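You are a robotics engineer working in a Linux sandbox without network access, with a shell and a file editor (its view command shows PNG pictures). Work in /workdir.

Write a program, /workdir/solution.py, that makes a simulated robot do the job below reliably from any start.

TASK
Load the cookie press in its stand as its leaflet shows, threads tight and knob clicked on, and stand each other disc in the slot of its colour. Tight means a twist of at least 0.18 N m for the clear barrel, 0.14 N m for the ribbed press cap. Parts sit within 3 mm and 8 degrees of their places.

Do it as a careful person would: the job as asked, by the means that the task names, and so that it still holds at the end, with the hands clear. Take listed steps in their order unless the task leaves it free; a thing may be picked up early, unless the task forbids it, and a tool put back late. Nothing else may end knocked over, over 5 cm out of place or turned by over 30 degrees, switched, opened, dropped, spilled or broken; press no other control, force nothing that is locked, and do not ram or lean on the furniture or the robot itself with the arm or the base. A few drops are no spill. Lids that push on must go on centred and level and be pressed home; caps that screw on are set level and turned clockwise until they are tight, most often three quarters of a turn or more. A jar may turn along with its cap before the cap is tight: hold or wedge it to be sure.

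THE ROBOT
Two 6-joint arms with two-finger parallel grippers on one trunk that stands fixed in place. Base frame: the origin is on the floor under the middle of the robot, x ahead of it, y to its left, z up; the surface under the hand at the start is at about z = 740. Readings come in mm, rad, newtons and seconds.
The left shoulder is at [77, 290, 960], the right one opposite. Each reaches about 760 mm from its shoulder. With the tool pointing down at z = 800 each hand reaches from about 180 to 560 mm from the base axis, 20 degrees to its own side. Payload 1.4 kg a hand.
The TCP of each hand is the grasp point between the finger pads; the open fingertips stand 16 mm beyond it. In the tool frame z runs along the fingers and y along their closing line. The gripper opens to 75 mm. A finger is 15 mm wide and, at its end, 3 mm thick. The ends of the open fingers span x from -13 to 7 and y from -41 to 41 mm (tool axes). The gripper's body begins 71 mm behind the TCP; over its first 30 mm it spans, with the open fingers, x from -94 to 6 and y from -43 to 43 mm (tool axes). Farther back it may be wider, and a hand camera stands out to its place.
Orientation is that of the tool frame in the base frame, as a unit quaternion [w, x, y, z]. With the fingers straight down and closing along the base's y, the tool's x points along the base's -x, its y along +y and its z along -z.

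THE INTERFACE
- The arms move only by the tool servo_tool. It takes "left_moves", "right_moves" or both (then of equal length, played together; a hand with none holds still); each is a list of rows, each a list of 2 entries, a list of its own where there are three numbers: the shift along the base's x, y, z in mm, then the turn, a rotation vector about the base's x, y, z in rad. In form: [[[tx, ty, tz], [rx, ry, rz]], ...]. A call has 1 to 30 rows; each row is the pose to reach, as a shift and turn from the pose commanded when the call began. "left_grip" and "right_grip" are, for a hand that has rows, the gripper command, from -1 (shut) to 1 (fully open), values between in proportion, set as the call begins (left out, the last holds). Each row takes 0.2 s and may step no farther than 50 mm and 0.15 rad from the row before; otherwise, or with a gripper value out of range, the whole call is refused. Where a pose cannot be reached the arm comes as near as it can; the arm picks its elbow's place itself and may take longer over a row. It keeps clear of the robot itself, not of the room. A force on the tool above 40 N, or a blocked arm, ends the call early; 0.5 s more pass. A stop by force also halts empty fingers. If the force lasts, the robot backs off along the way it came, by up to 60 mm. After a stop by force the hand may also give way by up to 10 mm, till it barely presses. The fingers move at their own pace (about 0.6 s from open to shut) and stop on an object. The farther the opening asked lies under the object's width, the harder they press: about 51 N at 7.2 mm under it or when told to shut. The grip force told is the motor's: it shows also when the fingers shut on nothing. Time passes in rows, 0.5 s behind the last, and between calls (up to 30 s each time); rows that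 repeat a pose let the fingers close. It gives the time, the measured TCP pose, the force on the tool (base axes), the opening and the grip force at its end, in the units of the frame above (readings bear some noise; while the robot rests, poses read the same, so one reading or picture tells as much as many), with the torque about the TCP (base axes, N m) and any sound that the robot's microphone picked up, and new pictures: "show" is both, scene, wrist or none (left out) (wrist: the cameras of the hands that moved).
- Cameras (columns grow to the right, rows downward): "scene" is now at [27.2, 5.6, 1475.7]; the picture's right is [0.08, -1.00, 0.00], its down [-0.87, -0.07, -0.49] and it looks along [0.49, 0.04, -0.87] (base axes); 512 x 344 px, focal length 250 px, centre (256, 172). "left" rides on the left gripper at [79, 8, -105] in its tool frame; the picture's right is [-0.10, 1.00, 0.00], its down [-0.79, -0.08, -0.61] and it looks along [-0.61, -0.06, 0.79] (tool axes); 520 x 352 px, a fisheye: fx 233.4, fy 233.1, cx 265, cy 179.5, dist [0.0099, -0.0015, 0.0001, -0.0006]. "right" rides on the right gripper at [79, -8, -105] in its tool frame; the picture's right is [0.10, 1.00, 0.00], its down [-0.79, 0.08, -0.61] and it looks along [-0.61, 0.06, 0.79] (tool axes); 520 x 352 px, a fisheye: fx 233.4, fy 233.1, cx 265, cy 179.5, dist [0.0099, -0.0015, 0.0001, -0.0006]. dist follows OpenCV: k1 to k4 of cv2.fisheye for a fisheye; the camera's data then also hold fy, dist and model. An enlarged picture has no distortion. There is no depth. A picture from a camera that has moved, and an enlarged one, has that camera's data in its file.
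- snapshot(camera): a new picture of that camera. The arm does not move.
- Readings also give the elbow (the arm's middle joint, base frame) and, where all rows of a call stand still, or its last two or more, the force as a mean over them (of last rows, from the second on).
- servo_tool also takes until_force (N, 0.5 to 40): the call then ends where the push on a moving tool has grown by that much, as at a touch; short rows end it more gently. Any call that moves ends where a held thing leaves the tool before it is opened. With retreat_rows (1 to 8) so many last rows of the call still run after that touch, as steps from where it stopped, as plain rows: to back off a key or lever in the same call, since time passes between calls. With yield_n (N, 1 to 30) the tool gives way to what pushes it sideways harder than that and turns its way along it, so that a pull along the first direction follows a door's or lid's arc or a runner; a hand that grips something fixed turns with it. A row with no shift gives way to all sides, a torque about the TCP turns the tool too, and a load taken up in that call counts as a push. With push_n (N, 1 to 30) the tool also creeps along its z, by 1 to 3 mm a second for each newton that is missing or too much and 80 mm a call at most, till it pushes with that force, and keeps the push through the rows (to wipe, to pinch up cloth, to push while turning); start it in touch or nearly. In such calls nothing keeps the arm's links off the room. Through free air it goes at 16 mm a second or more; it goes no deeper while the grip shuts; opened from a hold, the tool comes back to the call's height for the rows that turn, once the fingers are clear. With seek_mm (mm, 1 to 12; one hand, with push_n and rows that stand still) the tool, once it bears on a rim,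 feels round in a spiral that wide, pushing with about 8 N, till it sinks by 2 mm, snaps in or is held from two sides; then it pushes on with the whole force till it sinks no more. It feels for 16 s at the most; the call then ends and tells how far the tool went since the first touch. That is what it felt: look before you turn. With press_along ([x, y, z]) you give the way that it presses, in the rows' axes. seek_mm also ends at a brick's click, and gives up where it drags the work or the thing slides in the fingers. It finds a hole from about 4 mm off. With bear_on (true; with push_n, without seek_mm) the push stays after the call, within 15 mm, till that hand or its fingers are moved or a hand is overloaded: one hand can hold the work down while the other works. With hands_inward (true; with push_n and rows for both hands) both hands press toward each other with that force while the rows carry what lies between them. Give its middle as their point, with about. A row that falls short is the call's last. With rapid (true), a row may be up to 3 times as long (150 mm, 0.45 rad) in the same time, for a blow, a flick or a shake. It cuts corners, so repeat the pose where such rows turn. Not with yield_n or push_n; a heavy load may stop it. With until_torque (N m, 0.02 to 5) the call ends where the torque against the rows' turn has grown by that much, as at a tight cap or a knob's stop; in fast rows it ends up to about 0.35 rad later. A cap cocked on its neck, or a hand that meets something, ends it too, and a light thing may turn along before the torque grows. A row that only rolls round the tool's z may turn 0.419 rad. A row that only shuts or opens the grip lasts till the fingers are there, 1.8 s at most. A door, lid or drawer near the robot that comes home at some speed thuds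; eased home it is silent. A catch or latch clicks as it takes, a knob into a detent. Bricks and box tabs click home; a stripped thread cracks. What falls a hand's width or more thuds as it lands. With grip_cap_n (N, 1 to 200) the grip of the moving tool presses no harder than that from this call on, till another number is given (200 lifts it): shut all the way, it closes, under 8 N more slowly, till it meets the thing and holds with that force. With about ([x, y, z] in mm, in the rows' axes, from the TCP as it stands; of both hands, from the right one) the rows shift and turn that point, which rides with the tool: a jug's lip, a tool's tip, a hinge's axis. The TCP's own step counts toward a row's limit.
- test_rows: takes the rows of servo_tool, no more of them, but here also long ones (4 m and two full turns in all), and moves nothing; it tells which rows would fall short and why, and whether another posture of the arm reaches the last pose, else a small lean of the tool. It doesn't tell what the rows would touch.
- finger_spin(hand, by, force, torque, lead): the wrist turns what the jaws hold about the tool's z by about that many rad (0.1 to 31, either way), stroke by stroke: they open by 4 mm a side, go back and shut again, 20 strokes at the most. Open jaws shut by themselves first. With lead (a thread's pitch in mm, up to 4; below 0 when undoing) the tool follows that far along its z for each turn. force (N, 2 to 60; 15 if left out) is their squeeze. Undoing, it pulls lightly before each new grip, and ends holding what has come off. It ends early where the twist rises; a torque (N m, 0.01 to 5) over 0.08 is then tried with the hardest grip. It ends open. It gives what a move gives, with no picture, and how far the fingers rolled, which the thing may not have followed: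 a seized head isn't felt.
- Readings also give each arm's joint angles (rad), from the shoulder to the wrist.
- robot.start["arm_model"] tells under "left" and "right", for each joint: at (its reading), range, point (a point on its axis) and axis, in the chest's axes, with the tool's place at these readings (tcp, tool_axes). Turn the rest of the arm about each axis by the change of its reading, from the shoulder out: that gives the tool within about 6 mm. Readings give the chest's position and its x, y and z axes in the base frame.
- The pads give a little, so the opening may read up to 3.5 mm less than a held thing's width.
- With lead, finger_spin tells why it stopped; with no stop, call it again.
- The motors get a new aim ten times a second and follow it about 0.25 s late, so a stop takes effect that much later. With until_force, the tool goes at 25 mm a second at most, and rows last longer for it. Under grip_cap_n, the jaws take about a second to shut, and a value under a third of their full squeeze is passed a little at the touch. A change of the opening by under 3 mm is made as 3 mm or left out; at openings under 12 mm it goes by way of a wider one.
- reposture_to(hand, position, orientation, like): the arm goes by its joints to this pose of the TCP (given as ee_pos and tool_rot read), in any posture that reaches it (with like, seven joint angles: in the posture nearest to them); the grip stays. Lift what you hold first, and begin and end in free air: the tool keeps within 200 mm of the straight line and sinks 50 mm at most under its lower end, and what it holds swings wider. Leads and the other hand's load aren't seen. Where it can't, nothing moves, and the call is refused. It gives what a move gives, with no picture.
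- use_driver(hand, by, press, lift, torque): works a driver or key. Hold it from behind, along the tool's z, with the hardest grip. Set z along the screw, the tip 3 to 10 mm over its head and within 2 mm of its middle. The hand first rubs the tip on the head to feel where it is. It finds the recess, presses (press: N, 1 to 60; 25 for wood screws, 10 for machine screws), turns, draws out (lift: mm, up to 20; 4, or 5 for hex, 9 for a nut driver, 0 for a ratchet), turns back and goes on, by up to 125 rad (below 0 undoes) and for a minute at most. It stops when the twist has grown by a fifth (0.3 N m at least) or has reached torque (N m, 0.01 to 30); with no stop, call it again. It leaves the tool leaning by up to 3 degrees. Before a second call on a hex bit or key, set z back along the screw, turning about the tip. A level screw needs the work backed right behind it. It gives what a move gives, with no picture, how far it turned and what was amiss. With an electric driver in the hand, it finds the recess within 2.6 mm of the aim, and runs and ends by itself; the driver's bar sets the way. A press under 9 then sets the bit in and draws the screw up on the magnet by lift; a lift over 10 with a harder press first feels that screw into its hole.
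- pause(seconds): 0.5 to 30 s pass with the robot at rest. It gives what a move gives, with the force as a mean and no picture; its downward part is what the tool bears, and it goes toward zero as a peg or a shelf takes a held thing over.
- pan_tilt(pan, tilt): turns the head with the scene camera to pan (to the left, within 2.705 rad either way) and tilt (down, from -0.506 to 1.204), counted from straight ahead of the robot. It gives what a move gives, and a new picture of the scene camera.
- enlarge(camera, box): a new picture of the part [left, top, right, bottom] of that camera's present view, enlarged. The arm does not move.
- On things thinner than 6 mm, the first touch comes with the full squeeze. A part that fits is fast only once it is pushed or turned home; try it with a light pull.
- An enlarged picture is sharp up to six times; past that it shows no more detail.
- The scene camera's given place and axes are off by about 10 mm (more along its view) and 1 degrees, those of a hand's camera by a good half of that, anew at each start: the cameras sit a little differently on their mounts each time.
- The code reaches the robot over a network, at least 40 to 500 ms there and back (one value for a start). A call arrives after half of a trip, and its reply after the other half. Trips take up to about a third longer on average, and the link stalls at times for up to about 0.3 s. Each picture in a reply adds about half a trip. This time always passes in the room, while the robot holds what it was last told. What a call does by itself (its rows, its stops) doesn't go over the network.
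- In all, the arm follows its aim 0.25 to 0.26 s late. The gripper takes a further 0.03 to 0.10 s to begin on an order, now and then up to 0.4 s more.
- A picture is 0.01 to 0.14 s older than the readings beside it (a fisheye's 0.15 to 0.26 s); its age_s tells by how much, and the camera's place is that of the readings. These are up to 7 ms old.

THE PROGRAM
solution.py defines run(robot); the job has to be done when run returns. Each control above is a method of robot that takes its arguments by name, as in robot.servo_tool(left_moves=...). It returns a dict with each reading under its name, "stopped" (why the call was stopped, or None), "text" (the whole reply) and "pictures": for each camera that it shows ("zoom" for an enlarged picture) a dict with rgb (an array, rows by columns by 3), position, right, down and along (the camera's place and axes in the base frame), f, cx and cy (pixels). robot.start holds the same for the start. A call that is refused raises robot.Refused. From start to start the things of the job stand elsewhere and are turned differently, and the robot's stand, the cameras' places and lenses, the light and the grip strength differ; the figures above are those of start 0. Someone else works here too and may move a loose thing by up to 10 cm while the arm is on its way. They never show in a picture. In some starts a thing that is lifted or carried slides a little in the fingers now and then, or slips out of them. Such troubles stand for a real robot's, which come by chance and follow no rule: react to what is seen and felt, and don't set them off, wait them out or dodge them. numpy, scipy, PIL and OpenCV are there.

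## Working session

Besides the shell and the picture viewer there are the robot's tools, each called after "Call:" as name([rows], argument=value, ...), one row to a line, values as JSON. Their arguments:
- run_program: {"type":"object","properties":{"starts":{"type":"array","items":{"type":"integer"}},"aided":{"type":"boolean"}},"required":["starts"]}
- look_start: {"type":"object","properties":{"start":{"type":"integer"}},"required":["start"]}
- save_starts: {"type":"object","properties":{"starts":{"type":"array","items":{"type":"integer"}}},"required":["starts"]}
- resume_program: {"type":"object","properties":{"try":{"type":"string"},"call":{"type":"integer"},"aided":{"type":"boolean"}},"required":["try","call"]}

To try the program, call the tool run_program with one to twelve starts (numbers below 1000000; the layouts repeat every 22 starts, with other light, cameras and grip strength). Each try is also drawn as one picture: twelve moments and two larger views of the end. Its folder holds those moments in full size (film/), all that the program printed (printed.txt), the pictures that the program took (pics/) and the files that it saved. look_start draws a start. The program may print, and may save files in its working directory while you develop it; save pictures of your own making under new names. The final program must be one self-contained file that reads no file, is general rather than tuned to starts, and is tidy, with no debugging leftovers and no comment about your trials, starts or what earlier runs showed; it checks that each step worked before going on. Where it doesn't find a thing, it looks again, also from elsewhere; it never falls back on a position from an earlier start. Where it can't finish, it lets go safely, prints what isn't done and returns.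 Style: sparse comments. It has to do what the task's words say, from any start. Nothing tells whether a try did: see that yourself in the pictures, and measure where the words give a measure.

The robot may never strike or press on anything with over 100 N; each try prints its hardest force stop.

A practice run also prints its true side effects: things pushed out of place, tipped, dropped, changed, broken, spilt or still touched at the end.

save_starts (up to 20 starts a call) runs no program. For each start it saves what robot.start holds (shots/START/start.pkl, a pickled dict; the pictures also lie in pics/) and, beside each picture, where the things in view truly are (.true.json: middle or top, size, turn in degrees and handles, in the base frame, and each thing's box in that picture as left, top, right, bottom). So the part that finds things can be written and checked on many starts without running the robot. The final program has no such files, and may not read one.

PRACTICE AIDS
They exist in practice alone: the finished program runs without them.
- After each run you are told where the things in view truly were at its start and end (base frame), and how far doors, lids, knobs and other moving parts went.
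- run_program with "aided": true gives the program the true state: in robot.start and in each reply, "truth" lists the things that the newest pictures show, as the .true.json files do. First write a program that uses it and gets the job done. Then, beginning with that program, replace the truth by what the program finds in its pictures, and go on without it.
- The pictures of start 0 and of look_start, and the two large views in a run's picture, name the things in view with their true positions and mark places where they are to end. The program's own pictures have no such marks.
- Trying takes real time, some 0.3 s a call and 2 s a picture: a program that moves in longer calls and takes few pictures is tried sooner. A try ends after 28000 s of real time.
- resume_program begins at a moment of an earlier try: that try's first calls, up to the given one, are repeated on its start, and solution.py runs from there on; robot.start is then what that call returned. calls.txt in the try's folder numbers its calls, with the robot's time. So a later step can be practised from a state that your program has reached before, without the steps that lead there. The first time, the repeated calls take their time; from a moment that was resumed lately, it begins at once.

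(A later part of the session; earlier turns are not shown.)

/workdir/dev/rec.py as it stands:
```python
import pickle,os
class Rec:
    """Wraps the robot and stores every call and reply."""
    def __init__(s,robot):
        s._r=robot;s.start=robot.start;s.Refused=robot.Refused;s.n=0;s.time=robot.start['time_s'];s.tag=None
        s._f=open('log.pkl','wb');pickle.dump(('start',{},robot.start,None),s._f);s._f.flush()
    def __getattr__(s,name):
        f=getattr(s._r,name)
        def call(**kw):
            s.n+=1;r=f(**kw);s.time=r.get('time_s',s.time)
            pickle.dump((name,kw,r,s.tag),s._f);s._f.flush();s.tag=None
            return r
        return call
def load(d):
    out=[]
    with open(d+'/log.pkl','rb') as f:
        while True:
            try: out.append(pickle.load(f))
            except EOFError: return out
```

```bash
cd /workdir && cat src/arm.py
```

```text
from shape import *

TABLE = 740.0
# for each joint: its range, how it yields to a load, how its friction holds it back, and its play
LOW = np.array([-2.3, -1.45, -1.5, -3.05, -1.48, -2.03])
HIGH = np.array([2.3, 2.0, 1.42, -0.06, 1.48, 2.03])
SAG = np.array([0.0, 0.0003, 0.002, 0.009, 0.009, 0.0])
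STIFFNESS = np.array([80.0, 80, 80, 10, 10, 10])
DRAG = np.array([0, 1.5, 0, 0, 0, 0]) / 1000
PRESLIDE = np.array([6.0, 4, 4, 5, 4, 6]) / 1000
PLAY = np.array([1.5, 3.0, 3.0, 6.0, 4.0, 4.0]) / 1000
PLAY_SPAN = np.array([0.05, 0.35, 0.35, 0.3, 0.15, 0.1])
JOLT = np.array([1.5, 1.5, 1.5, 3.5, 3.5, 4.0]) / 1000
BACKLASH = 0.0023
WRIST_BEARS = 1.7


class Trouble(Exception):
    """A step didn't come out as it should."""


def gravity(side, q):
    T, points, axes = fk(side, q)
    masses = [(1.0, (points[1] + points[2]) / 2, 2), (0.9, (points[2] + points[3]) / 2, 3), (0.4, points[3], 4),
              (0.35, points[4], 5), (0.75, points[4] + 70 * T[:3, 2], 6)]
    lever = np.array([sum(m * (c - points[j]) for m, c, k in masses if j < k) for j in range(6)])
    return 9.81e-3 * (np.cross(UP, lever) * axes).sum(1)


def jacobian(side, q):
    T, points, axes = fk(side, q)
    return np.vstack([np.cross(axes, T[:3, 3] - points).T, axes.T])


def pressing(side, q, force):
    """The lead of the joints that presses the tool down; what the wrist can't bear becomes a push outward."""
    J = jacobian(side, q)[:3] / 1000
    down, outward = -force * J[2], np.array([np.cos(q[0]), np.sin(q[0]), 0]) @ J
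    excess = max(down[3] - WRIST_BEARS, 0)
    return (down + excess * outward / max(-outward[3], 0.1)) / STIFFNESS


def lifted(T, h):
    return pose(h * UP) @ T


def blend(A, B, t):
    return nudge(A, t * between(A, B))


class Belief:
    """Kalman filter over the errors of both arms and of the head camera, and over the stand's place."""
    ARM = {'left': 0, 'right': 18}
    HEAD, STAND = slice(36, 42), slice(42, 48)

    def __init__(self):
        arm = np.r_[np.radians([1.2, 0.8, 1.2, 2.5, 2.5, 2.5]), PLAY, 1, 1, 1, np.radians([0.4] * 3)]
        self.x = np.zeros(48)
        self.P = np.diag(np.r_[arm, arm, 10, 10, 14, np.radians([1.2] * 3), np.zeros(6)]**2)
        self.stand0 = None

    def stand(self, x=None):
        return nudge(self.stand0, (self.x if x is None else x)[self.STAND])

    def reset_stand(self, T):
        self.stand0 = T
        self.x[self.STAND] = 0
        self.P[self.STAND] = self.P[:, self.STAND] = 0
        self.P[self.STAND, self.STAND] = spread(30, 0.5, 0.05, 10)

    def loosen_stand(self, mm, degrees):
        self.P[self.STAND, self.STAND] += spread(mm, 0, 0, degrees)

    def travelled(self, side, dq):
        """Play in the joints is forgotten as they move."""
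        i = self.ARM[side] + np.arange(6, 12)
        keep = np.exp(-np.abs(dq) / PLAY_SPAN)
        self.x[i] *= keep
        self.P[i] *= keep[:, None]
        self.P[:, i] *= keep
        self.P[i, i] += (1 - keep**2) * PLAY**2

    def touched(self, side):
        """A contact may push the joints through their play."""
        i = self.ARM[side] + np.arange(6, 12)
        self.P[i, i] += JOLT**2

    def sight(self, camera, place, own):
        """Prepares a sighting of a part at place(x), unsure by own. Gives its covariance and the update."""
        x0 = np.r_[self.x, np.zeros(6)]
        P = np.zeros((54, 54))
        P[:48, :48], P[48:, 48:] = self.P, own
        now = camera(x0)

        def linear(x):
            def seen(y):
                return now @ inv(camera(y)) @ nudge(place(y), y[48:])
            T = seen(x)
            return T, np.array([between(T, seen(x + d)) for d in 1e-4 * np.eye(54)]).T * 1e4

        H0 = linear(x0)[1]
        ray = np.r_[(place(x0) - now)[:3, 3], 0, 0, 0]
        floor = spread(0.1, 0.1, 0.08, 0.05) + np.outer(ray, ray) * (1.5e-5 * np.linalg.norm(ray))**2
        S0 = H0 @ P @ H0.T + floor

        def update(fix):
            x = x0
            for _ in range(3):
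                T, H = linear(x)
                S = H @ P @ H.T + floor
                K = P @ H.T @ np.linalg.inv(S)
                x = x0 + K @ (between(T, fix.T) + H @ (x - x0))
            gained = np.linalg.inv(fix.cov) - np.linalg.inv(S0)
            after = P - K @ (S - np.linalg.inv(np.linalg.inv(S) + gained)) @ K.T
            self.x, self.P = x[:48], (after + after.T)[:48, :48] / 2
            return nudge(place(x), x[48:])
        return S0, update


class Arm:
    """One arm, moved and read in true coordinates."""

    def __init__(self, robot, side, belief):
        self.robot, self.side, self.belief = robot, side, belief
        self.sign = 1 if side == 'left' else -1
        self.aside = np.array([self.sign * 1.2, -0.25, 0.3, -0.12, 0, 0])
        self.q = self.command = None
        self.trail = [0.0]
        self.take(robot.start)
        self.lens = View(robot.start['pictures'][side])
        self.mount = inv(self.read) @ self.lens.T
        self.lag = np.array([1, -1])[:, None] * np.array([7, 4, 10, 9, 7, 6]) / 1000
        self.way = np.zeros(6)
        self.load = self.palette = None
        self.parked = False

    def take(self, reply):
        w, *xyz = reply[self.side + '_tool_rot']
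        self.read = pose(reply[self.side + '_ee_pos'], Rotation.from_quat([*xyz, w]).as_matrix())
        a = np.delete(reply[self.side + '_joint angles'], 2) - np.pi / 2 * np.array([0, 0, 1, 1, 1, 0])
        q = a * [-self.sign, 1, 1, 1, self.sign, self.sign]
        J = jacobian(self.side, q)[:3]
        q = q + J.T @ np.linalg.solve(J @ J.T + 200**2 * np.eye(3), self.read[:3, 3] - fk(self.side, q)[0][:3, 3])
        if self.q is not None:
            motor, q[0] = q[0], self.q[0]
            for back in self.trail:
                q[0] = np.clip(q[0], motor + back - BACKLASH, motor + back + BACKLASH)
            self.trail = [0.0]
            self.belief.travelled(self.side, q - self.q)
        self.q, self.width, self.reply = q, reply[self.side + '_width'], reply
        self.bend = SAG * gravity(self.side, q)
        return reply

    def errors(self, x=None):
        e = (self.belief.x if x is None else x)[Belief.ARM[self.side]:][:18]
        return e[:6] + e[6:12], pose(e[12:15], rot(e[15:]))

    def tool(self, x=None):
        offset, end = self.errors(x)
        return fk(self.side, self.q + self.bend + offset)[0] @ end

    def camera(self, x=None):
        return self.tool(x) @ self.mount

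    def tool_at(self, q, rough=False):
        offset, end = self.errors()
        return fk(self.side, q + (self.bend if rough else SAG * gravity(self.side, q)) + offset)[0] @ end

    def joints(self, T, rough=False):
        """Joint readings that put the tool truly at T, and the reach left over in mm."""
        offset, end = self.errors()
        q, spare = ik(self.side, T @ inv(end), 2.0)
        return q - offset - (self.bend if rough else SAG * gravity(self.side, q - offset)), spare

    def to_read(self, direction):
        return fk(self.side, self.q)[0][:3, :3] @ self.tool()[:3, :3].T @ direction

    def sync(self):
        """Makes the commanded pose known again."""
        T = fk(self.side, self.q)[0]
        x, y, z, w = Rotation.from_matrix(T[:3, :3]).as_quat()
        like = np.insert(self.q * [-self.sign, 1, 1, 1, self.sign, self.sign]
                         + np.pi / 2 * np.array([0, 0, 1, 1, 1, 0]), 2, 0)
        try:
            self.take(self.robot.reposture_to(hand=self.side, position=T[:3, 3].tolist(),
                                              orientation=[float(a) for a in (w, x, y, z)], like=like.tolist()))
        except self.robot.Refused:
            pass
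        self.command = T

    def aim(self):
        if self.command is None:
            self.sync()
        return self.command

    def send(self, poses, grip=None, **options):
        chain = [self.aim()]
        for T in poses:
            step = between(chain[-1], T)
            n = int(max(np.linalg.norm(step[:3]) / 48, np.linalg.norm(step[3:]) / 0.145)) + 1
            chain += [blend(chain[-1], T, k / n) for k in range(1, n + 1)]
        if grip is not None:
            options[self.side + '_grip'] = float(np.clip(grip / 37.5 - 1, -1, 1))
        for i in range(1, len(chain), 30):
            rows = [between(chain[i - 1], T).reshape(2, 3).tolist() for T in chain[i:i + 30]]
            reply = self.take(self.robot.servo_tool(**{self.side + '_moves': rows}, **options))
            if reply['stopped'] or 'out of reach' in reply['text']:
                self.command = None
                return reply
        self.command = chain[-1]
        return reply

    def band(self, q):
        """How far each joint's command must lead it, up or down, before it slides."""
        return self.lag + np.array([[1], [-1]]) * DRAG * np.abs(gravity(self.side, q))

    def follow(self, path, hold=0, free=True, press=0.0, insist=False, **options):
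        """Runs through joint readings, one a row, leading each joint by the lag that its friction causes."""
        lead, last, origin, poses = ik(self.side, self.aim())[0] - self.q, self.q, self.q, []
        if np.abs(lead).max() > 0.15:
            lead = np.zeros(6)
        for q, force in zip(path, np.broadcast_to(press, len(path))):
            high, low = self.band(q)
            change = (q - last) * (high - low) / PRESLIDE
            if insist:
                high, low = np.maximum(high, lead), np.minimum(low, lead)
            lead = np.clip(lead + change, low, high)
            self.way = np.clip(self.way + (q - last) / 0.006, -1, 1)
            poses.append(fk(self.side, np.clip(q + lead + pressing(self.side, q, force), LOW - 0.02, HIGH + 0.02))[0])
            last = q
        self.trail = [q[0] - last[0] for q in path[-30:]]
        reply = self.send(poses + poses[-1:] * hold, **options)
        if free and hold and not np.any(press) and self.command is not None:
            for j in np.flatnonzero((np.abs(self.q - origin) > 0.008) & (np.abs(self.way) > 0.99)):
                self.lag[int(self.way[j] < 0), j] += 0.35 * np.clip(last[j] - self.q[j], -0.01, 0.01)
            self.lag[0] = np.maximum(self.lag[0], self.lag[1] + 0.002)
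        return reply

    def relax(self):
        """Takes the strain off the joints, so that they don't creep on."""
        return self.send([fk(self.side, self.q + self.lag.mean(0))[0]])

    def straight(self, goals, step):
        """Joint readings along straight lines through true poses."""
        path, last = [], self.tool()
        for T in goals:
            d = between(last, T)
            n = int(max(np.linalg.norm(d[:3]) / step, np.linalg.norm(d[3:]) / 0.06)) + 1
            path += [self.joints(blend(last, T, k / n))[0] for k in range(1, n + 1)]
            last = T
        return path

    def go(self, *goals, step=12.0, **options):
        self.aim()
        return self.follow(self.straight(goals, step), **options)

    def swing(self, stops, **options):
        """Through joint readings by the joints, easing in and out."""
        self.aim()
        fine = [self.q]
        for q in stops:
            fine += list(np.linspace(fine[-1], q, 21)[1:])
        poses = [fk(self.side, q)[0] for q in fine]
        steps = np.array([between(a, b) for a, b in zip(poses, poses[1:])])
        cost = np.r_[0, np.cumsum(np.maximum(np.linalg.norm(steps[:, :3], axis=1) / 40,
                                             np.linalg.norm(steps[:, 3:], axis=1) / 0.13) + 1e-6)]
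        n = int(cost[-1]) + 2
        ease = np.minimum(np.minimum(np.arange(n) + 1, n - np.arange(n)) / 2, 1)
        at = np.cumsum(ease) / ease.sum() * cost[-1]
        return self.follow(np.array([np.interp(at, cost, a) for a in np.array(fine).T]).T, **options)

    def dipped(self, point, z):
        """The joint readings at which the shoulder alone has brought a point of the tool to height z."""
        q = self.q.copy()
        for _ in range(3):
            p = apply(self.tool_at(q), point)
            _, places, axes = fk(self.side, q)
            q[1] += (z - p[2]) / np.cross(axes[1], p - places[1])[2]
        return q

    def poised(self, T, h):
        """The pose from which the shoulder alone lowers the tool by h, to T."""
        q = self.joints(T)[0]
        q[1] += h / jacobian(self.side, q)[2, 1]
        return self.tool_at(q)

    def trim(self, point, goal, within, tries, dipping=False):
        """Brings a point of the tool over the goal, or onto the arc that dips to it, by the joints that stick least."""
        for left in range(tries, -1, -1):
            q = self.dipped(point, goal[2]) if dipping else self.q
            p = apply(self.tool_at(q), point)
            d = (goal - p)[:2]
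            if np.linalg.norm(d) <= within or not left:
                return np.linalg.norm(d)
            _, places, axes = fk(self.side, q)
            dq = np.zeros(6)
            dq[[0, 3]] = np.linalg.lstsq(np.cross(axes, p - places)[[0, 3], :2].T, d, rcond=0.1)[0]
            self.follow([self.q + dq], hold=1, free=False, insist=True)

    def dip(self, point, z):
        """Lowers by the shoulder alone, whose arc stays true however it sticks and slips."""
        q = self.dipped(point, z)
        rows = int(abs(q[1] - self.q[1]) / 0.007) + 2
        return self.follow(np.linspace(self.q, q, rows)[1:], hold=2, free=False, insist=True)

    def grip(self, width, **options):
        return self.send([self.aim()], grip=width, **options)

    def view(self, picture):
        return View(picture, self.camera())

    def wide(self):
        return self.view(self.robot.snapshot(camera=self.side)['pictures'][self.side])

    def close_up(self, points):
        """An enlarged picture that holds these points of the base frame."""
        self.lens.T = self.camera()
        uv = self.lens.px(np.atleast_2d(points))
        half = np.clip(np.ptp(uv, axis=0).max() / 2 + 10, 45, 140)
        middle = np.clip((uv.min(0) + uv.max(0)) / 2, half, [self.lens.w - half, self.lens.h - half])
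        box = np.r_[middle - half, middle + half].round().tolist()
        return self.view(self.robot.enlarge(camera=self.side, box=box)['pictures']['zoom'])

    def blocks(self):
        return placed(self.tool(), finger_blocks(self.width))

    def find_fingers(self):
        """Finds the fingers in the hand's own picture, which tells where its camera truly sits."""
        shape, tool = finger_shape(self.width), self.tool()
        view = self.close_up(apply(tool, [[0, -62, -25], [0, 62, -25], [0, 0, 42]]))
        starts = [s for depth in range(-40, 41, 4)
                  for s in slide(shape, view, pose(depth * view.T[:3, 2]) @ tool, 24, keep=1)]
        fixes = [refine(shape, [view], T, spread(8, 8, 0.6, 0.6), reaches=(3, 2, 1, 0.6, 0.4, 0.4), guess=tool)
                 for _, T in sorted(starts, key=lambda s: -s[0])[:5]]
        best = max(fixes, key=lambda f: f.count)
        if best.support > 0.7:
            self.mount = inv(best.T) @ view.T
        return best.support > 0.7


def search(shape, view, T, prior, blocks=(), radius=None, others=(), plain=False, rough=False):
    """Fits a part that may be some way off its expected pose T, or off one of the others."""
    radius = radius or float(np.clip(3 * np.sqrt(np.linalg.eigvalsh(prior[:3, :3])[-1]), 7, 60))
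    ray = view.rays([view.w / 2, view.h / 2])
    deep = np.sqrt(ray @ prior[:3, :3] @ ray)
    starts = sorted((s for S in (T, *others) for k in ((0, -1.3, 1.3) if deep > 1.5 else (0,))
                     for s in slide(shape, view, pose(k * deep * ray) @ S, radius, blocks, 2, plain)), key=lambda s: -s[0])
    reaches = [r for r in (6, 4, 2.5) if r < radius / 3] + ([3, 2.5] if rough else [1.8, 1.8, 1.2, 0.8, 0.5, 0.5])
    fixes = [refine(shape, [view], S, prior, blocks, reaches, T, plain)
             for score, S in starts[:4] if score > 0.7 * starts[0][0]]
    return max(fixes, key=lambda f: f.count, default=Fix(T, prior))


def swivelled(T, about, degrees):
    return [pose(about, rz(np.radians(a))) @ pose(-about) @ T for a in degrees]
```

```bash
cd /workdir && cat src/survey.py
```

```text
from world import *
from scipy.optimize import linear_sum_assignment

# ranges of: warmth (0 grey, 1 as the table), pinkness, and brightness against the table
TONES = {
    'table': ((0.72, 1.45), (-0.16, 0.2), (-0.7, 0.35)),
    'slate': ((-0.7, 0.25), (-0.25, 0.3), (-2.5, -0.05)),
    'black': ((-0.7, 0.6), (-0.3, 0.4), (-3.5, -0.25)),
    'white': ((-0.5, 0.35), (-0.2, 0.2), (0.22, 1.2)),
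    'paper': ((-0.5, 0.25), (-0.14, 0.18), (0.05, 1.2)),
    'milky': ((-0.5, 0.5), (-0.2, 0.2), (-0.15, 0.4)),
    'dough': ((0.45, 1.45), (-0.7, -0.27), (-0.3, 0.9)),
    'grey': ((-0.5, 0.65), (-0.25, 0.3), (-2.0, 1.2)),
    'red': ((0.5, 4), (0.62, 5), (-2.5, 0.3)),
    'green': ((-2, 0.5), (-5, -0.9), (-1, 0.9)),
    'pink': ((-0.6, 0.7), (0.4, 1.8), (-0.5, 0.7)),
    'blue': ((-6, -0.9), (-1.2, 0.8), (-1, 0.8)),
    'yellow': ((1.2, 4), (-2.2, -0.45), (-0.5, 0.9)),
    'orange': ((1.45, 4), (-0.3, 0.85), (-0.6, 0.6)),
}


def chroma(rgb):
    l = np.log(rgb + 8.0)
    return np.stack([l[..., 0] - l[..., 1], l[..., 2] - l[..., 1], l[..., 1]], -1)


def inside(view, uv):
    return (uv > 1).all(-1) & (uv < [view.w - 2, view.h - 2]).all(-1)


class Palette:
    """Tells colours apart against those of the table and of white things, as one camera shows them."""

    def __init__(self, view, other=None):
        uv = view.px(lattice((250, -350, TABLE), (900, 350, TABLE), 6))
        seen = chroma(sample(smooth(view, 0.8), uv[inside(view, uv)]))
        self.table = np.median(seen[seen[:, 0] - seen[:, 1] > 0.4], 0)
        pale = seen[(seen[:, 2] > self.table[2] + 0.2) & (seen[:, 1] > self.table[1] + 0.15)]
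        self.grey = np.median(pale, 0) if len(pale) > 20 else self.table + [-0.22, 0.27, 0.43]
        if other is not None:
            self.grey = self.table + other.grey - other.table

    def tones(self, rgb):
        c = chroma(rgb) - [*self.grey[:2], self.table[2]]
        a, b = (self.table - self.grey)[:2] / np.sum((self.table - self.grey)[:2]**2)
        return c @ np.array([[a, -b, 0], [b, a, 0], [0, 0, 1]])

    def share(self, tones, name):
        low, high = np.array(TONES[name]).T
        return np.clip(np.minimum(tones - low, high - tones) / (0.2, 0.1, 0.16) + 0.5, 0, 1).prod(-1).astype(np.float32)


def cylinder(r, z0, z1):
    return np.vstack([spokes(20) * r + z * UP for z in (z0, z1)])


def paint(view, T, pieces, corner=(0, 0), size=None):
    """The pixels that convex pieces at T cover."""
    mask = np.zeros(size or (view.h, view.w), np.uint8)
    for piece in pieces:
        uv = ((view.px(apply(T, piece)) - corner) * 8).clip(-3e4, 3e4).astype(np.int32)
        cv2.fillConvexPoly(mask, cv2.convexHull(uv), 255, cv2.LINE_AA, 3)
    return mask.astype(np.float32) / 255


def grown(mask, pixels):
    return cv2.dilate(mask, cv2.getStructuringElement(cv2.MORPH_ELLIPSE, (2 * int(pixels) + 1,) * 2))


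class Sheet:
    """One picture of the table, and what has been explained in it."""

    def __init__(self, view, palette):
        self.view, self.palette = view, palette
        self.tones = palette.tones(smooth(view, 0.6))
        self.wood = palette.share(self.tones, 'table')
        self.taken = np.zeros_like(self.wood)

    def scale(self, p):
        return self.view.f / np.linalg.norm(p - self.view.T[:3, 3])

    def claim(self, T, pieces, margin=2):
        self.taken = np.maximum(self.taken, grown(paint(self.view, T, pieces), margin * self.scale(T[:3, 3])))

    def oddness(self, T, pieces):
        """Where pieces of one colour lie in the picture, and how unlike that colour each pixel is."""
        area = paint(self.view, T, pieces)
        usual = np.median(self.tones[area > 0.5], axis=0) if area.max() > 0.5 else 0
        return area, np.clip(np.linalg.norm((self.tones - usual) / (0.7, 0.45, 0.4), axis=-1) * 2 - 1.5, 0, 1).astype(np.float32)

    def spot(self, tone, pieces, rests, allowed, on_wood=True, stand=None):
        """Places where pieces in one of their resting poses cover a patch of the tone, with a score for each."""
        view, found = self.view, []
        share = self.palette.share(self.tones, tone)
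        if stand is not None:
            area, odd = self.oddness(stand, [STAND])
            share = np.where(area > 0.1, odd * (1 - self.wood) if tone in ('black', 'milky', 'grey') else share, share)
        share = share * (1 - self.taken)
        ground = (self.wood if on_wood else 1 - share) * (1 - self.taken) + 0.6 * self.taken - share
        points = np.vstack(pieces)
        middle = (points.min(0) + points.max(0)) / 2
        size = np.ptp(points, axis=0).max()
        gap = np.ones((1 + 2 * int(size * self.scale([450, 0, TABLE]) / 45),) * 2)
        patches = cv2.morphologyEx((share > 0.5).astype(np.uint8), cv2.MORPH_CLOSE, gap)
        _, _, stats, centres = cv2.connectedComponentsWithStats(patches)
        for box, uv in zip(stats[1:], centres[1:]):
            k = self.scale(view.hit(uv, TABLE))
            if box[4] < 0.02 * (size * k)**2 or not allowed(view.hit(uv, TABLE), max(box[2:4]) / k / 2):
                continue
            for rest in rests:
                anchor = apply(rest, middle)
                T, reach = pose(view.hit(uv, anchor[2]) - anchor) @ rest, max(box[2:4]) // 2 + 3
                for _ in range(3):
                    at = view.px(apply(T, middle))
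                    half = int(min(np.abs(view.px(apply(T, points)) - at).max() + 9 * k + 2, 400))
                    corner = at.round() - half
                    body = paint(view, T, pieces, corner, (2 * half + 1,) * 2)
                    band = grown(body, max(6 * k, 2)) - grown(body, 1)
                    crop = [cv2.getRectSubPix(cv2.copyMakeBorder(m, 1, 1, 1, 1, cv2.BORDER_CONSTANT, value=0),
                                              (2 * (half + reach) + 1,) * 2, tuple(at.round() + 1))
                            for m in (share + 0.5 * self.taken, ground)]
                    score = sum(w * cv2.matchTemplate(c, m / (m.sum() + 1e-6), cv2.TM_CCORR)
                                for w, c, m in zip((0.65, 0.35), crop, (body, band)))
                    _, best, _, step = cv2.minMaxLoc(score)
                    T = pose(view.hit(at + step - reach, anchor[2]) - anchor) @ rest
                    if best < 0.25 or np.abs(np.array(step) - reach).max() < 3:
                        break
                    reach = reach // 3 + 2
                if allowed(apply(T, middle), 0):
                    found.append((best, T, view))
        return found


def turned(rest, step, span=360):
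    return [pose(TABLE * UP, rz(np.radians(a))) @ rest for a in range(0, span, step)]


LEAFLET = np.array([[0, -210, 0], [0, 210, 0], [152, 210, 260], [152, -210, 260]], float)
HOLDER = box((-72, 72), (-32, 32), (0, 18))
STAND = box((-140, 140), (-48, 48), (0, DECK))
RING_WALL = [np.vstack([hexagon(flats, z)[[i - 1, i]] for flats in (56.5, 42) for z in (0, 21)]) for i in range(6)]

# for each part: its tone, the pieces that show it, and the ways it can rest on the table
LOOKS = {
    'press cap': ('red', [cylinder(29, 0, 16)], turned(pose(), 360)),
    'nozzle ring': ('red', RING_WALL, turned(pose(), 15, 60)),
    'tree disc': ('green', [cylinder(24, 0, 3)], turned(pose(18 * UP), 360)),
    'palm knob': ('black', [cylinder(19, 14, 25), cylinder(11.6, 0, 14)], turned(pose(), 360)),
    'dough log': ('dough', [cylinder(19, 0, 50)], turned(pose(), 360)),
    'clear barrel': ('milky', [cylinder(24, 0, 95)], turned(pose(24 * UP, ry(np.pi / 2)), 12, 180) + turned(pose(), 360)),
    'piston': ('white', [cylinder(20, 0, 6.6)], turned(pose(), 360)),
    **{name: (tone, [cylinder(24, 0, 3)], []) for name, tone in zip(SPARES, ('yellow', 'pink', 'blue', 'orange'))},
}


def leaflet_shape():
    s = Shape()
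    a, b, c, d = LEAFLET
    s.fixed = [line(a, b, [-1, 0, -1], COOL, 40), line(c, d, [1, 0, 1], BRIGHT, 10, 0.2)]
    for foot, top, k in ((a, d, -1), (b, c, 1)):
        knee = 0.7 * foot + 0.3 * top
        s.fixed += [line(foot, knee, [0, k, 0], COOL, 12), line(knee, top, [0, k, 0], BRIGHT, 8, 0.3)]
    return s


def holder_shape():
    s = Shape()
    box_sides(s, rectangle(72, 32), 0, 18, BLUE, 14, weight=0.7)
    s.solids = [prism(rectangle(71, 31), 0.4, 17.6)]
    s.fixed = [outline(rectangle(2.6, 23, (x, 0)) + 18 * UP, DARK, 5, 0.5)[np.r_[2, 5:10, 12, 15:20]] for x in POCKETS]
    return s


FINE = (6, 4, 2.5, 1.5, 1, 0.6)


def best_of(found, shape, prior, keep=4, reaches=(6, 4, 2.5, 2, 1.5), trust=0.4, leaning=False):
    """Fits the likeliest places to the edges in the picture; gives the score and the pose of the best."""
    results, free = [], np.array([1, 1, leaning, leaning, leaning, 1])
    for score, T, view in sorted(found, key=lambda f: -f[0])[:keep]:
        if score > 0.35:
            fix = refine(shape, [view], T, prior, reaches=reaches)
            results.append((score + trust * fix.support, nudge(T, between(T, fix.T) * free * (fix.support > 0.3))))
    return max(results, key=lambda r: r[0], default=(0.0, None))


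HUES = {name: spokes(1, np.radians(angle))[0, :2] for name, angle in zip(SPARES, (-25, 70, 180, 12))}


def hue_of(palette, view, points, weaker=65):
    """The strongest colour among these points, as warmth and pinkness."""
    uv = view.px(points)
    ok = inside(view, uv)
    if ok.sum() < 0.5 * len(uv):
        return np.zeros(2)
    tones = palette.tones(sample(smooth(view, 0.6), uv[ok]))[:, :2]
    strength = np.linalg.norm(tones, axis=1)
    return tones[strength >= np.percentile(strength, weaker)].mean(0)


def pair_up(names, hues):
    """Which of the hues belongs to each of the named discs."""
    wanted, hues = np.array([HUES[n] for n in names]), np.array(hues)
    rows, columns = linear_sum_assignment(-wanted @ (hues / np.maximum(np.linalg.norm(hues, axis=1, keepdims=True), 0.5)).T)
    return {names[r]: c for r, c in zip(rows, columns)}


def rim_hue(palette, view, T):
    """The colour of the near rim of a disc that stands at T, low enough to have its stand behind it."""
    eye = apply(inv(T), view.T[:3, 3]) * [1, 1, 0]
    rim = spokes(90) * 23
    rim = rim[(np.abs(rim @ T[2, :3] + 2) < 7) & (rim @ np.cross(T[2, :3], UP) * (eye @ np.cross(T[2, :3], UP)) > 0)]
    return hue_of(palette, view, apply(T, np.vstack([rim + z * UP for z in np.arange(-2.5, 6, 0.5)])), 85)


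def tone_share(palette, view, points, blocks, tone):
    """How many of those of the points that are in sight show the tone."""
    uv = view.px(points[~hidden(points, view.T[:3, 3], blocks)])
    uv = uv[inside(view, uv)]
    return palette.share(palette.tones(sample(smooth(view, 0.8), uv)), tone).mean() if len(uv) > 3 else np.nan


def disc_on_ring(palette, view, seat, blocks):
    """The pose that best explains the tree disc's outline: its seat, leaning in the ring, or on top of the ring."""
    def overlap(S):
        body = apply(S, cylinder(24, 0, 3))
        shown = paint(small, seat, [body]) * bore
        if body[:, 2].max() > 14:
            shown = np.maximum(shown, paint(small, seat, [body[body[:, 2] > 14]]))
        return (np.minimum(shown, green) * clear).sum() / ((np.maximum(shown, green) * clear).sum() + 1)

    small = view.reduced(min(1.5 * np.linalg.norm(view.T[:3, 3] - seat[:3, 3]) / view.f, 1))
    bore = paint(small, seat, [cylinder(24.6, 14.5, 14.5)])
    clear = ~hidden(small.hit(np.indices((small.w, small.h)).T, seat[2, 3] + 14.5).reshape(-1, 3), small.T[:3, 3], blocks)
    clear = clear.reshape(bore.shape)
    green = (palette.share(palette.tones(smooth(small, 0.6)), 'green') > 0.4) * paint(small, seat, [cylinder(58, 0, 24)])
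    pixels = np.argwhere(cv2.morphologyEx(green, cv2.MORPH_OPEN, np.ones((2, 2))) > 0.5)[:, ::-1].astype(np.int32)
    if len(pixels) < 20:
        return None
    green = cv2.fillConvexPoly(0 * green, cv2.convexHull(pixels), 1)
    leaning = [pose(R=rz(a)) @ pose((min(6 * t, 4.3), 0, min(24 * t, 11)), ry(-t)) @ pose(-1.5 * UP)
               for a in np.radians(range(0, 360, 15)) for t in np.radians([24, 30, 36, 42, 48])]
    on_top = [pose(p) for p in lattice((-30, -30, 14.5), (30, 30, 14.5), 3) if 5 < np.hypot(*p[:2]) < 31]
    best = max(leaning + on_top, key=overlap)
    if overlap(pose()) > max(overlap(best) - 0.1, 0.3):
        return seat
    return seat @ best if overlap(best) > 0.45 else None


def suits(name, hue):
    return hue @ HUES[name] > max(0.75 * np.linalg.norm(hue), 0.4)


def in_area(p, margin):
    return 150 - margin < p[0] < 850 + margin and -560 - margin < p[1] < 560 + margin


class Survey:
    """Reads the head camera's pictures into the world."""

    def __init__(self, robot, world):
        self.robot, self.world, self.belief = robot, world, world.belief
        self.stand_shape, self.holder_shape = stand_shape(), holder_shape()
        self.pictures = self.sheets = self.claims = self.palette = self.bystanders = None

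    def shoot(self, pan):
        wide = self.robot.pan_tilt(pan=pan, tilt=1.03)['pictures']['scene']
        view = View(wide)
        self.pictures = [wide]
        for sides in ((-60, 480), (-480, 60)):
            uv = view.px(box((180, 780), sides, (TABLE, TABLE + 30)))
            low, high = np.maximum(uv.min(0), 0), np.minimum(uv.max(0), [view.w, view.h])
            self.pictures.append(self.robot.enlarge(camera='scene', box=np.r_[low, high].round().tolist())['pictures']['zoom'])

    def camera(self, x=None):
        return nudge(View(self.pictures[0]).T, (self.belief.x if x is None else x)[Belief.HEAD])

    def read(self, *held):
        views = [View(p, self.camera()) for p in self.pictures]
        self.palette = self.palette or Palette(views[0])
        self.sheets, self.claims = [Sheet(v, self.palette) for v in views], []
        self.find_leaflet()
        self.find_table()
        if not self.find_stand():
            return False
        self.find_holder()
        parts = [p for p in map(self.world.parts.get, LOOKS) if p not in held]
        self.fill_pockets([p for p in parts if not p.astray], self.hue_at)
        for part in sorted(parts, key=lambda p: p.astray):
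            if part not in self.world.pockets.values():
                self.find_part(part)
        self.fill_pockets([p for p in parts if p.T is None and not p.disowned], self.hue_at)
        self.find_clutter()
        return True

    def claim(self, T, pieces, margin=2, owner=None):
        self.claims.append((T, pieces, margin, owner))
        for sheet in self.sheets:
            sheet.claim(T, pieces, margin)

    def close_up(self, points):
        uv = self.sheets[0].view.px(points)
        half = np.maximum(np.ptp(uv, axis=0).max() / 2 + 8, 30) * np.array([1.5, 1])
        middle = np.clip((uv.min(0) + uv.max(0)) / 2, half, self.pictures[0]['rgb'].shape[1::-1] - half)
        reply = self.robot.enlarge(camera='scene', box=np.r_[middle - half, middle + half].round().tolist())
        return View(reply['pictures']['zoom'], self.camera())

    def spots(self, tone, pieces, rests):
        return [f for sheet in self.sheets[1:] for f in sheet.spot(tone, pieces, rests, self.on_table)]

    def on_table(self, p, margin):
        return in_area(p, margin) and cv2.pointPolygonTest(self.world.table, tuple(p[:2]), True) > -margin - 5

    def find_leaflet(self):
        rests = [pose(TABLE * UP, rz(a)) for a in np.arange(-0.3, 0.31, 0.1)]
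        found = self.sheets[0].spot('paper', [LEAFLET], rests, lambda p, m: 400 < p[0] < 1500 and abs(p[1]) < 700, False)
        score, T = best_of(found, leaflet_shape(), spread(25, 2, 1.5, 8), reaches=(60, 40, 25, 14, 9, 6))
        if score > 0.6:
            board = np.array([(-6 + 152 * a, y, 262 * a) for a in np.linspace(0, 1, 22) for y in np.linspace(-215, 215, 30)])
            self.world.fixtures['leaflet'] = apply(T, board)
            self.claim(T, [LEAFLET], 5, 'leaflet')

    def find_table(self):
        sheet = self.sheets[0]
        wood = (sheet.wood > 0.5) & (sheet.tones[..., 2] > -0.28)
        wood = cv2.morphologyEx(wood.astype(np.uint8), cv2.MORPH_OPEN, np.ones((3, 3)))
        _, labels = cv2.connectedComponents(wood)
        uv = sheet.view.px(lattice((280, -300, TABLE), (600, 300, TABLE), 20)).astype(int)
        hits = np.bincount(labels[uv[:, 1], uv[:, 0]], minlength=labels.max() + 1)
        P = sheet.view.hit(np.argwhere((hits[labels] > 4) & (labels > 0))[:, ::-1], TABLE)
        self.world.table = cv2.convexHull(P[(P[:, 0] < 1100) & (np.abs(P[:, 1]) < 900), :2].astype(np.float32))

    def find_stand(self):
        wide = self.sheets[0]
        found = sorted(wide.spot('slate', [STAND], turned(pose(), 10, 180), self.on_table), key=lambda f: -f[0])[:2]
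        views = [s.view for s in self.sheets[1:]]
        placed_parts = [s for p in self.world.parts.values() if p.seat is not None for s in placed(p.T, [p.planes])]
        unsure = spread(15, 20, 1, 6) if self.belief.stand0 is None else spread(8, 2, 0.3, 6)
        fixes = [refine(self.stand_shape, views, T @ pose(R=rz(a)), unsure, placed_parts, (9, 9, 6, 4, 2.5, 2, 1.5))
                 for score, T, _ in found if score > 0.45 for a in (0, np.pi)]
        best = max(fixes, key=lambda f: f.count, default=None)
        if best is None or best.support < 0.3:
            return False
        if self.belief.stand0 is None or np.linalg.norm(between(self.belief.stand(), best.T) * [1, 1, 0, 0, 0, 150]) > 9:
            self.belief.reset_stand(level(best.T))
            prior, update = self.belief.sight(self.camera, self.belief.stand, np.zeros((6, 6)))
            update(refine(self.stand_shape, views, best.T, prior, placed_parts, (2.5, 2, 1.5), self.belief.stand()))
            for sheet in self.sheets:
                sheet.view.T = self.camera()
        stand = self.belief.stand()
        self.world.settle()
        for part in self.world.parts.values():
            if part.seat is not None:
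                self.claim(part.T, [part.body], 3, part.name)
        self.claim(stand, [cylinder(38, 0, 30) + SOCKET * [1, 1, 0]], 3)
        for sheet in self.sheets:
            sheet.claim(stand, [STAND], 3)
        if not self.world.slots:
            hues = [max((hue_of(self.palette, v, apply(stand, spokes(16) * 8 + [x, -36, DECK])) for v in views),
                        key=np.linalg.norm) for x in SLOTS]
            self.world.slots = pair_up(list(HUES), hues)
        return True

    def find_holder(self):
        world = self.world
        score, T = best_of(self.spots('white', [HOLDER], turned(pose(), 10, 180)), self.holder_shape, spread(5, 1, 0.3, 6))
        if score > 0.65 and world.holder is None:
            world.holder = level(T)
        elif score > 0.65:
            T = level(T if T[:3, 0] @ world.holder[:3, 0] > 0 else T @ pose(R=rz(np.pi)))
            x, y, _, _, _, turn = np.abs(between(pose(), inv(world.holder) @ T))
            if (x > 45 or y > 12 or turn > 0.12) and (np.hypot(x, y) < 120 or score > 0.85):
                world.holder = T
        if world.holder is not None:
            self.claim(world.holder, [HOLDER, box((-57, 57), (-22, 22), (18, 53))], 6, 'holder')

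    def hue_at(self, T):
        face = np.vstack([spokes(24) * r + 1.5 * UP for r in (15, 20, 23)])
        return max((hue_of(self.palette, s.view, apply(T, face[face[:, 0] < -4])) for s in self.sheets[1:]), key=np.linalg.norm)

    def fill_pockets(self, parts, hue_at):
        """Looks for the loose discs among these parts in the holder's free pockets."""
        world = self.world
        lost = [p.name for p in parts if p.name in HUES and world.loose(p) and world.holder is not None]
        free = [k for k in range(4) if k not in world.pockets and lost]
        hues = [hue_at(world.holder @ pocket(k)) for k in free]
        for name, i in pair_up(lost, hues).items() if lost else ():
            if suits(name, hues[i]):
                world.pockets[free[i]] = world.parts[name]
        world.settle()

    def find_part(self, part):
        tone, pieces, rests = LOOKS[part.name]
        if part.seat is None and part.astray:
            self.seek(part, [s.view for s in self.sheets], self.close_up, self.palette)
        elif part.seat is None:
            score, T = best_of(self.spots(tone, pieces, rests), part.shape, spread(5, 1, 0.3, 6))
            part.found_at(T if score > 0.6 else None)
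        if part.T is not None:
            self.claim(part.T, pieces + [cylinder(7, 0, part.height)], 3, part.name)

    def stray_spots(self, part, view, palette, leans, step, allowed):
        """Rough places for a part at these leans, on whatever may bear it."""
        tone, pieces, _ = LOOKS[part.name]
        if part.name == 'piston':
            tone, pieces = 'grey', pieces + [cylinder(6, 7, 67)]
        sheet = Sheet(view.reduced(min(1.5 * (view.T[2, 3] - TABLE) / view.f, 1)), palette)
        for T, claimed, margin, owner in self.claims:
            if owner != part.name and not (owner == 'holder' and part.name in HUES and part.disowned):
                sheet.claim(T, claimed, margin)
        rests = [pose((TABLE + z) * UP) @ part.resting(lean, yaw) for z in (0, 20) for lean in leans
                 for yaw in range(0, 360 if lean % 180 else 1 + 59 * (len(part.likes) == 6), step)]
        found = []
        for score, T, _ in sheet.spot(tone, pieces, rests, allowed, False, self.belief.stand()):
            low, centre = apply(T, part.body)[:, 2].min(), part.centre(T)
            under = [self.world.ground(centre[None], margin)[0] for margin in (-6, 6)]
            if under[0] - 5 < low < under[1] + 5:
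                sight = centre - view.T[:3, 3]
                found.append((score, pose((under[int(low > TABLE + 5)] - low) / sight[2] * sight) @ T, view))
        return found

    def stray_poses(self, part, view, palette, centre):
        """The poses, each with a score, in which a close picture may show a part near this point."""
        def near(p, margin):
            return np.linalg.norm(p - centre) < 70 + margin

        found, results = self.stray_spots(part, view, palette, part.rests, 15, near), []
        for rest in {tuple(f[1][2, 2:].round(1)) for f in found}:
            alike = [f for f in found if tuple(f[1][2, 2:].round(1)) == rest]
            results.append(best_of(alike, part.shape, spread(5, 2, 3, 8), 6, FINE, 0.8))
        if max((r[0] for r in results), default=0) < 1.25:
            found = self.stray_spots(part, view, palette, range(20, 91 if part.either_way else 170, 20), 24, near)
            score, T = best_of(found, part.shape, spread(5, 3, 10, 10), 12, FINE, 0.8, True)
            results.append((score - 0.12, T))
        return [r for r in results if r[1] is not None]

    def seek(self, part, views, close_up, palette):
        """Looks closely for a part that may lie any way up."""
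        rough = [f for view in views for f in self.stray_spots(part, view, palette, part.rests, 30, self.on_table)
                 if f[0] > 0.42 and not self.stood_there(part.centre(f[1]))]
        results = []
        for _ in range(4):
            if rough and max((r[0] for r in results), default=0) < 1.25:
                T = max(rough, key=lambda f: f[0])[1]
                rough = [f for f in rough if np.linalg.norm(part.centre(f[1]) - part.centre(T)) > 45]
                results += self.stray_poses(part, close_up(apply(T, part.body)), palette, part.centre(T))
        score, T = max(results, key=lambda r: r[0], default=(0, None))
        part.results = results
        needed = {'clear barrel': 0.8, 'dough log': 0.95}.get(part.name, 1.0) - 0.08 * min(part.hunts, 2)
        part.found_at(T if score > needed else None)
        part.rivals = [S for s, S in results if s > max(score - 0.22, 0.5) and S is not T
                       and np.linalg.norm(part.centre(S) - part.centre(T)) < 45]

    def stood_there(self, p):
        """Whether something that is no part of the job was seen at this point when all parts were accounted for."""
        return self.bystanders is not None and sample(self.bystanders[1], self.bystanders[0].px(p[None])).item() > 0.6

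    def find_clutter(self):
        """Whatever else stands on the table, as high as its outline in the picture allows."""
        low = []
        self.world.track_rest()
        if self.world.rest is not None:
            self.claim(self.world.rest, [cylinder(30, 0, 18)], 4)
            low.append(apply(self.world.rest, np.vstack([shell(30, 0, 3), shell(12, 3, 15)])))
        coaster = [cylinder(34, 0, 4)]
        for score, T, _ in self.spots('white', coaster, turned(pose(), 360)):
            if score > 0.65:
                self.claim(T, coaster, 4)
                low.append(apply(T, shell(34, 0, 4)))
        sheet = self.sheets[0]
        other = cv2.blur(((sheet.wood < 0.3) & (sheet.taken < 0.3)).astype(np.float32), (2, 2))
        if self.bystanders is None and all(p.T is not None for p in self.world.parts.values()):
            leaflet = sum(paint(sheet.view, T, pieces) for T, pieces, _, owner in self.claims if owner == 'leaflet')
            self.bystanders = sheet.view, cv2.erode(other, np.ones((3, 3))) + leaflet
        ground = lattice((210, -600, TABLE), (900, 700, TABLE), 9)
        ground = ground[[cv2.pointPolygonTest(self.world.table, tuple(p[:2]), True) > 14 for p in ground]]
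        columns = ground[:, None] + np.arange(1, 150, 9)[:, None] * UP
        filled = np.cumprod(sample(other, sheet.view.px(columns))[..., 0] > 0.6, axis=1).astype(bool)
        self.world.fixtures['clutter'] = np.vstack([columns[filled]] + low)


def thread_scores(view, T):
    """How well the barrel's end at the origin of T shows a thread that starts 1.5 or 3 mm in, for each angle of that start."""
    eye = apply(inv(T), view.T[:3, 3])
    a, z = np.arctan2(eye[1], eye[0]) + np.radians(np.arange(-50, 51, 2)), np.arange(-6, 18, 0.1)[:, None]
    wall = np.stack(np.broadcast_arrays(24 * np.cos(a), 24 * np.sin(a), z), -1)
    strip = sample(smooth(view, 1.0, True), view.px(apply(T, wall)))
    step = np.median(np.linalg.norm(strip[6:106] - strip[:100], axis=2), axis=1)
    rim = np.argmax(step > 0.5 * step.max())
    rim += step[rim:rim + 6].argmax() + 3
    blue = strip[..., 2]
    lines = np.tanh((blue - np.maximum(np.roll(blue, 13, 0), np.roll(blue, -13, 0))) / 12)
    helix = rim + ((a / (2 * np.pi) - np.arange(60)[:, None] / 60) % 1 * 30).round().astype(int)
    return [np.max([(lines[helix + k, np.arange(len(a))] + lines[helix + k + 30, np.arange(len(a))]).mean(1)
                    for k in (gap - 3, gap, gap + 3)], axis=0) for gap in (15, 30)]


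def uprightness(part, foot_view, top_view):
    """Above zero if the barrel's ends are as its pose has them: the thread starts farther from the rim at the top."""
    right = wrong = 0
    for T in swivelled(part.T, part.centre(), range(-4, 5)):
        foot = thread_scores(foot_view, T)
        top = np.roll(np.flip(thread_scores(top_view, T @ part.flip), 1), 1, 1)
        right, wrong = max(right, (foot[0] + top[1]).max()), max(wrong, (foot[1] + top[0]).max())
    return right - wrong
```

```bash
cd /workdir && cat dev/sol_tamp.py && cat dev/build.py && cat /tmp/tamp.txt && cat dev/env && cat dev/devjob.py
```

```text
import sys;sys.path[:0]=['/workdir/src','/workdir/dev']
from devjob import *
class Off(Dev):
    def let_go(s,arm,grip,rise,hold_still=False):
        if arm.load[0].name=='tree disc' and s.offs:
            d=s.offs.pop();T=arm.tool();arm.go(pose(2*UP)@T,pose(d+2*UP)@T,step=3,hold=2,free=False)
            s.note('INJECT offset',d,between(T,arm.tool()))
        super().let_go(arm,grip,rise,hold_still)
def run(robot):
    j,resumed=make(robot,Off);n=int(os.getcwd().split('start')[-1])
    if not resumed:
        a=np.random.default_rng(n).uniform(0,6.28);j.offs=[[6,7,8,6.5,7.5,12,17,23][n%8]*np.array([np.cos(a),np.sin(a),0])]
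    try:
        if not resumed: j.start()
        for name in list(STACK)[:3 if n%8<5 else 2]: j.place(j.world.parts[name])
        j.note('DONE')
    except Exception as e:
        j.note('CRASH',repr(e));print(traceback.format_exc()[-600:] if not isinstance(e,Trouble) else e);j.give_up()
"""Joins src/*.py into one file, without the development hooks."""
import ast,sys,re
MODS='kin cam fit shape arm world survey plan job'.split()
TITLES=dict(kin='Poses and kinematics',cam='Cameras',fit='Fitting edges to pictures',shape='Shapes of the things',arm='The arms',world='Parts, grips and free space',survey='Finding things with the head camera',plan='Planning a carry',job='The job')
HEAD='''"""Loads the cookie press in its stand and stands the spare discs in the slots of their colours.

Everything is found by fitting known shapes to the pictures. The same sightings tell the errors of the soft
arms, so that parts are steered into their seats by sight. Lengths are in mm, poses are 4 x 4 matrices.
"""
'''
def hook(n):
    if isinstance(n,ast.Expr) and isinstance(n.value,ast.Call) and ast.unparse(n.value.func) in('self.note','self.save'): return True
    if isinstance(n,ast.FunctionDef) and n.name in('note','sounds'): return True
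    return isinstance(n,ast.Assign) and ast.unparse(n.targets[0])=='part.results'
imports,body=set(),[]
for m in MODS:
    text=open(f'/workdir/src/{m}.py').read();lines=text.split('\n');drop=set()
    for n in ast.walk(ast.parse(text)):
        if isinstance(n,(ast.Import,ast.ImportFrom)):
            if not(isinstance(n,ast.ImportFrom) and n.module in MODS): imports.add(ast.unparse(n))
        elif not hook(n): continue
        drop|=set(range(n.lineno-1,n.end_lineno))
    t='\n'.join(l for i,l in enumerate(lines) if i not in drop).strip('\n')
    t=re.sub(r'\n\n\n+(?=    )','\n\n',t);t=re.sub(r'\n{4,}','\n\n\n',t)
    body.append(f'# ---- {TITLES[m]}\n\n'+t)
froms={}
for i in imports:
    if i.startswith('from'): froms.setdefault(i.split()[1],set()).update(x.strip() for x in i.split('import')[1].split(','))
lines=[i for i in imports if i.startswith('import')]+[f'from {k} import '+', '.join(sorted(v)) for k,v in froms.items()]
third=lambda l:l.split()[1].split('.')[0] in('numpy','scipy','cv2','PIL')
key=lambda l:(l.startswith('from'),l)
out=HEAD+'\n'.join(sorted((l for l in lines if not third(l)),key=key))+'\n\n'+'\n'.join(sorted(filter(third,lines),key=key))+'\n\n\n'+'\n\n\n'.join(body)+'\n'
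tree=ast.parse(out)
names=[n.name for n in tree.body if isinstance(n,(ast.FunctionDef,ast.ClassDef))]+[t.id for n in tree.body if isinstance(n,ast.Assign) for x in n.targets for t in ast.walk(x) if isinstance(t,ast.Name)]
print('twice:',{n for n in names if names.count(n)>1})
meths=[f.name for n in tree.body if isinstance(n,ast.ClassDef) for f in n.body if isinstance(f,ast.FunctionDef) and not f.name.startswith('__')]
print('unused:',[n for n in names+meths if len(re.findall(r'\b'+n+r'\b',out))<2 and n!='run'])
print('long lines:',sum(len(l)>130 for l in out.split('\n')),'lines:',out.count('\n'))
open(sys.argv[1] if len(sys.argv)>1 else '/workdir/solution.py','w').write(out)
    def tamp(self, part):
        """Draws a disc that lies askew on the ring over the bore with the fingertips, and presses it down."""
        option = min(seat_options(self.world, self.arms, part).values(), key=lambda o: o.cost)
        arm, G = option.arm, option.like @ from_above(26, 3, 12, [option.grip.tilt])[0].G
        seat, entry = seat_of(self.world, part)
        off = (part.seat - seat)[:3, 3] * [0.85, 0.85, 0]

        def tool(h, shift=0):
            return self.belief.stand() @ pose(shift + h * UP) @ seat @ G

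        self.travel(arm, tool(entry + 36, off), 26)
        self.see_stand(arm, arm.close_up(self.around(seat)))
        self.must(arm.go(tool(entry + 14, off), tool(entry, off), step=6, hold=1, free=False))
        self.note('on disc', between(tool(entry, off), arm.tool()), arm.reply[arm.side + '_force'])
        self.must(arm.go(tool(entry, off), tool(entry), tool(4), step=2, hold=2, press=3))
        self.note('tamped', between(tool(0), arm.tool()), arm.reply[arm.side + '_force'])
        self.belief.touched(arm.side)
        self.must(arm.go(tool(entry + 6), step=7))
        self.must(arm.go(tool(entry + 32), hold=1, grip=70))
        part.tampings += 1
        return self.inspect(arm, part)

import sys;sys.path[:0]=['/workdir/src','/workdir/dev']
from job import *
from rec import Rec
from bundle import crop
import pickle,glob,os,time,traceback
from PIL import Image
def fmt(w):
    if isinstance(w,np.ndarray) and w.shape==(6,): return '[%.1f %.1f %.1f|%.1f %.1f %.1f]'%(*w[:3],*np.degrees(w[3:]))
    if isinstance(w,np.ndarray): return str(w.round(1).tolist())
    if isinstance(w,(float,np.floating)): return '%.2f'%w
    return str(w)[:330]
SKIP={'either_way','results','claims','rests','lag','radius','height','robot','belief','world','survey','arms','parts','shape','grips','points','body','planes','cover','likes','stand_shape','holder_shape','sheets','load','reply','lens','log','k','force','stand_points','lodgers','pockets','taken','flip'}
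class Dev(Job):
    def __init__(s,robot):
        super().__init__(robot);s.log=open('notes.txt','w');s.k=0;os.makedirs('fits',exist_ok=True)
    def note(s,*w,fix=None,shape=None,view=None,blocks=(),was=None,prior=None,arm=None):
        t=f'{s.robot.n:3d} {s.robot.time:5.0f} '+' '.join(map(fmt,w))
        if fix is not None:
            t+=f' sup {fix.support:.2f}/{fix.count} '+fmt(between(was,fix.T));s.k+=1
            Image.fromarray(crop(view,shape,fix.T,blocks)).save(f'fits/{s.robot.n:03d}_{s.k}_{w[0].replace(" ","_")}.jpg',quality=88)
            with open('fits.pkl','ab') as f: pickle.dump((s.robot.n,w[0],{k:v for k,v in view.__dict__.items() if k!='blurred'},fix.T,was,blocks,dict(prior=prior,cov=fix.cov,support=fix.support,x=s.belief.x.copy(),arm=arm and {k:np.copy(getattr(arm,k)) for k in('side','q','way','bend','mount','width','command')})),f)
        print(t,file=s.log,flush=True)
    def objects(s): return [s,s.belief,s.world,s.survey,*s.arms,*s.world.parts.values()]
    def save(s,label):
        st=[{k:v for k,v in o.__dict__.items() if k not in SKIP} for o in s.objects()]
        loads=[a.load and (a.load[0].name,a.load[1],a.load[0].grips.index(s.taken.grip),s.taken.like) for a in s.arms]
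        pickle.dump((st,loads,s.robot.n,[{k:p.name for k,p in d.items()} for d in (s.world.lodgers,s.world.pockets)]),open(f'state_{s.robot.n:03d}_{s.robot.time:.1f}.pkl','wb'));s.note('== save',label)
    def restore(s,f):
        data,loads,n,lodgers=pickle.load(open(f,'rb'))
        for o,d in zip(s.objects(),data): o.__dict__.update({k:v for k,v in d.items() if k not in SKIP})
        if getattr(s.survey,'rest',None) is not None and s.world.rest is None: s.world.rest=s.survey.rest
        for a,l in zip(s.arms,loads):
            a.load=l and (s.world.parts[l[0]],l[1])
            if l: s.taken=Option(0,a,a.load[0].grips[l[2]],l[3])
        s.world.lodgers,s.world.pockets=({k:s.world.parts[p] for k,p in d.items()} for d in lodgers)
        s.robot.n=n;s.note('restored',f)
def make(robot,cls=None,state=None):
    """A job for a fresh start, or for a resumed one."""
    r=Rec(robot);t=robot.start['time_s']
    if t==0: return (cls or Dev)(r),False
    st=os.getcwd().split('start')[-1]
    fs=[f for f in glob.glob(f'/workdir/runs/*_start{st}/state_*.pkl') if -.1<t-float(f[:-4].split('_')[-1])<25]
    now=robot.start
    fs=[f for f in sorted(fs,key=lambda f:(float(f[:-4].split('_')[-1]),f)) if np.abs(pickle.load(open(f,'rb'))[0][4]['read'][:3,3]-now['left_ee_pos']).max()<3]
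    first=[d for d in sorted(glob.glob(f'/workdir/runs/*_start{st}/log.pkl')) if os.path.getsize(d)>1e5 and pickle.load(open(d,'rb'))[2]['time_s']==0][-1]
    r.start=pickle.load(open(first,'rb'))[2]
    j=(cls or Dev)(r);j.restore(state or fs[-1])
    for a in j.arms: a.take(now)
    return j,True
def offline(run,n=None):
    """The job as saved in a run, at the last save up to call n."""
    from rec import load
    d=glob.glob('/workdir/runs/'+run)[-1];log=load(d)
    class R: start=log[0][2];n=0;time=0
    cwd=os.getcwd();os.makedirs('/tmp/off',exist_ok=True);os.chdir('/tmp/off');j=Dev(R)
    j.restore([f for f in sorted(glob.glob(d+'/state_*')) if n is None or int(f.split('_')[-2])<=n][-1]);os.chdir(cwd)
    return j,log
```

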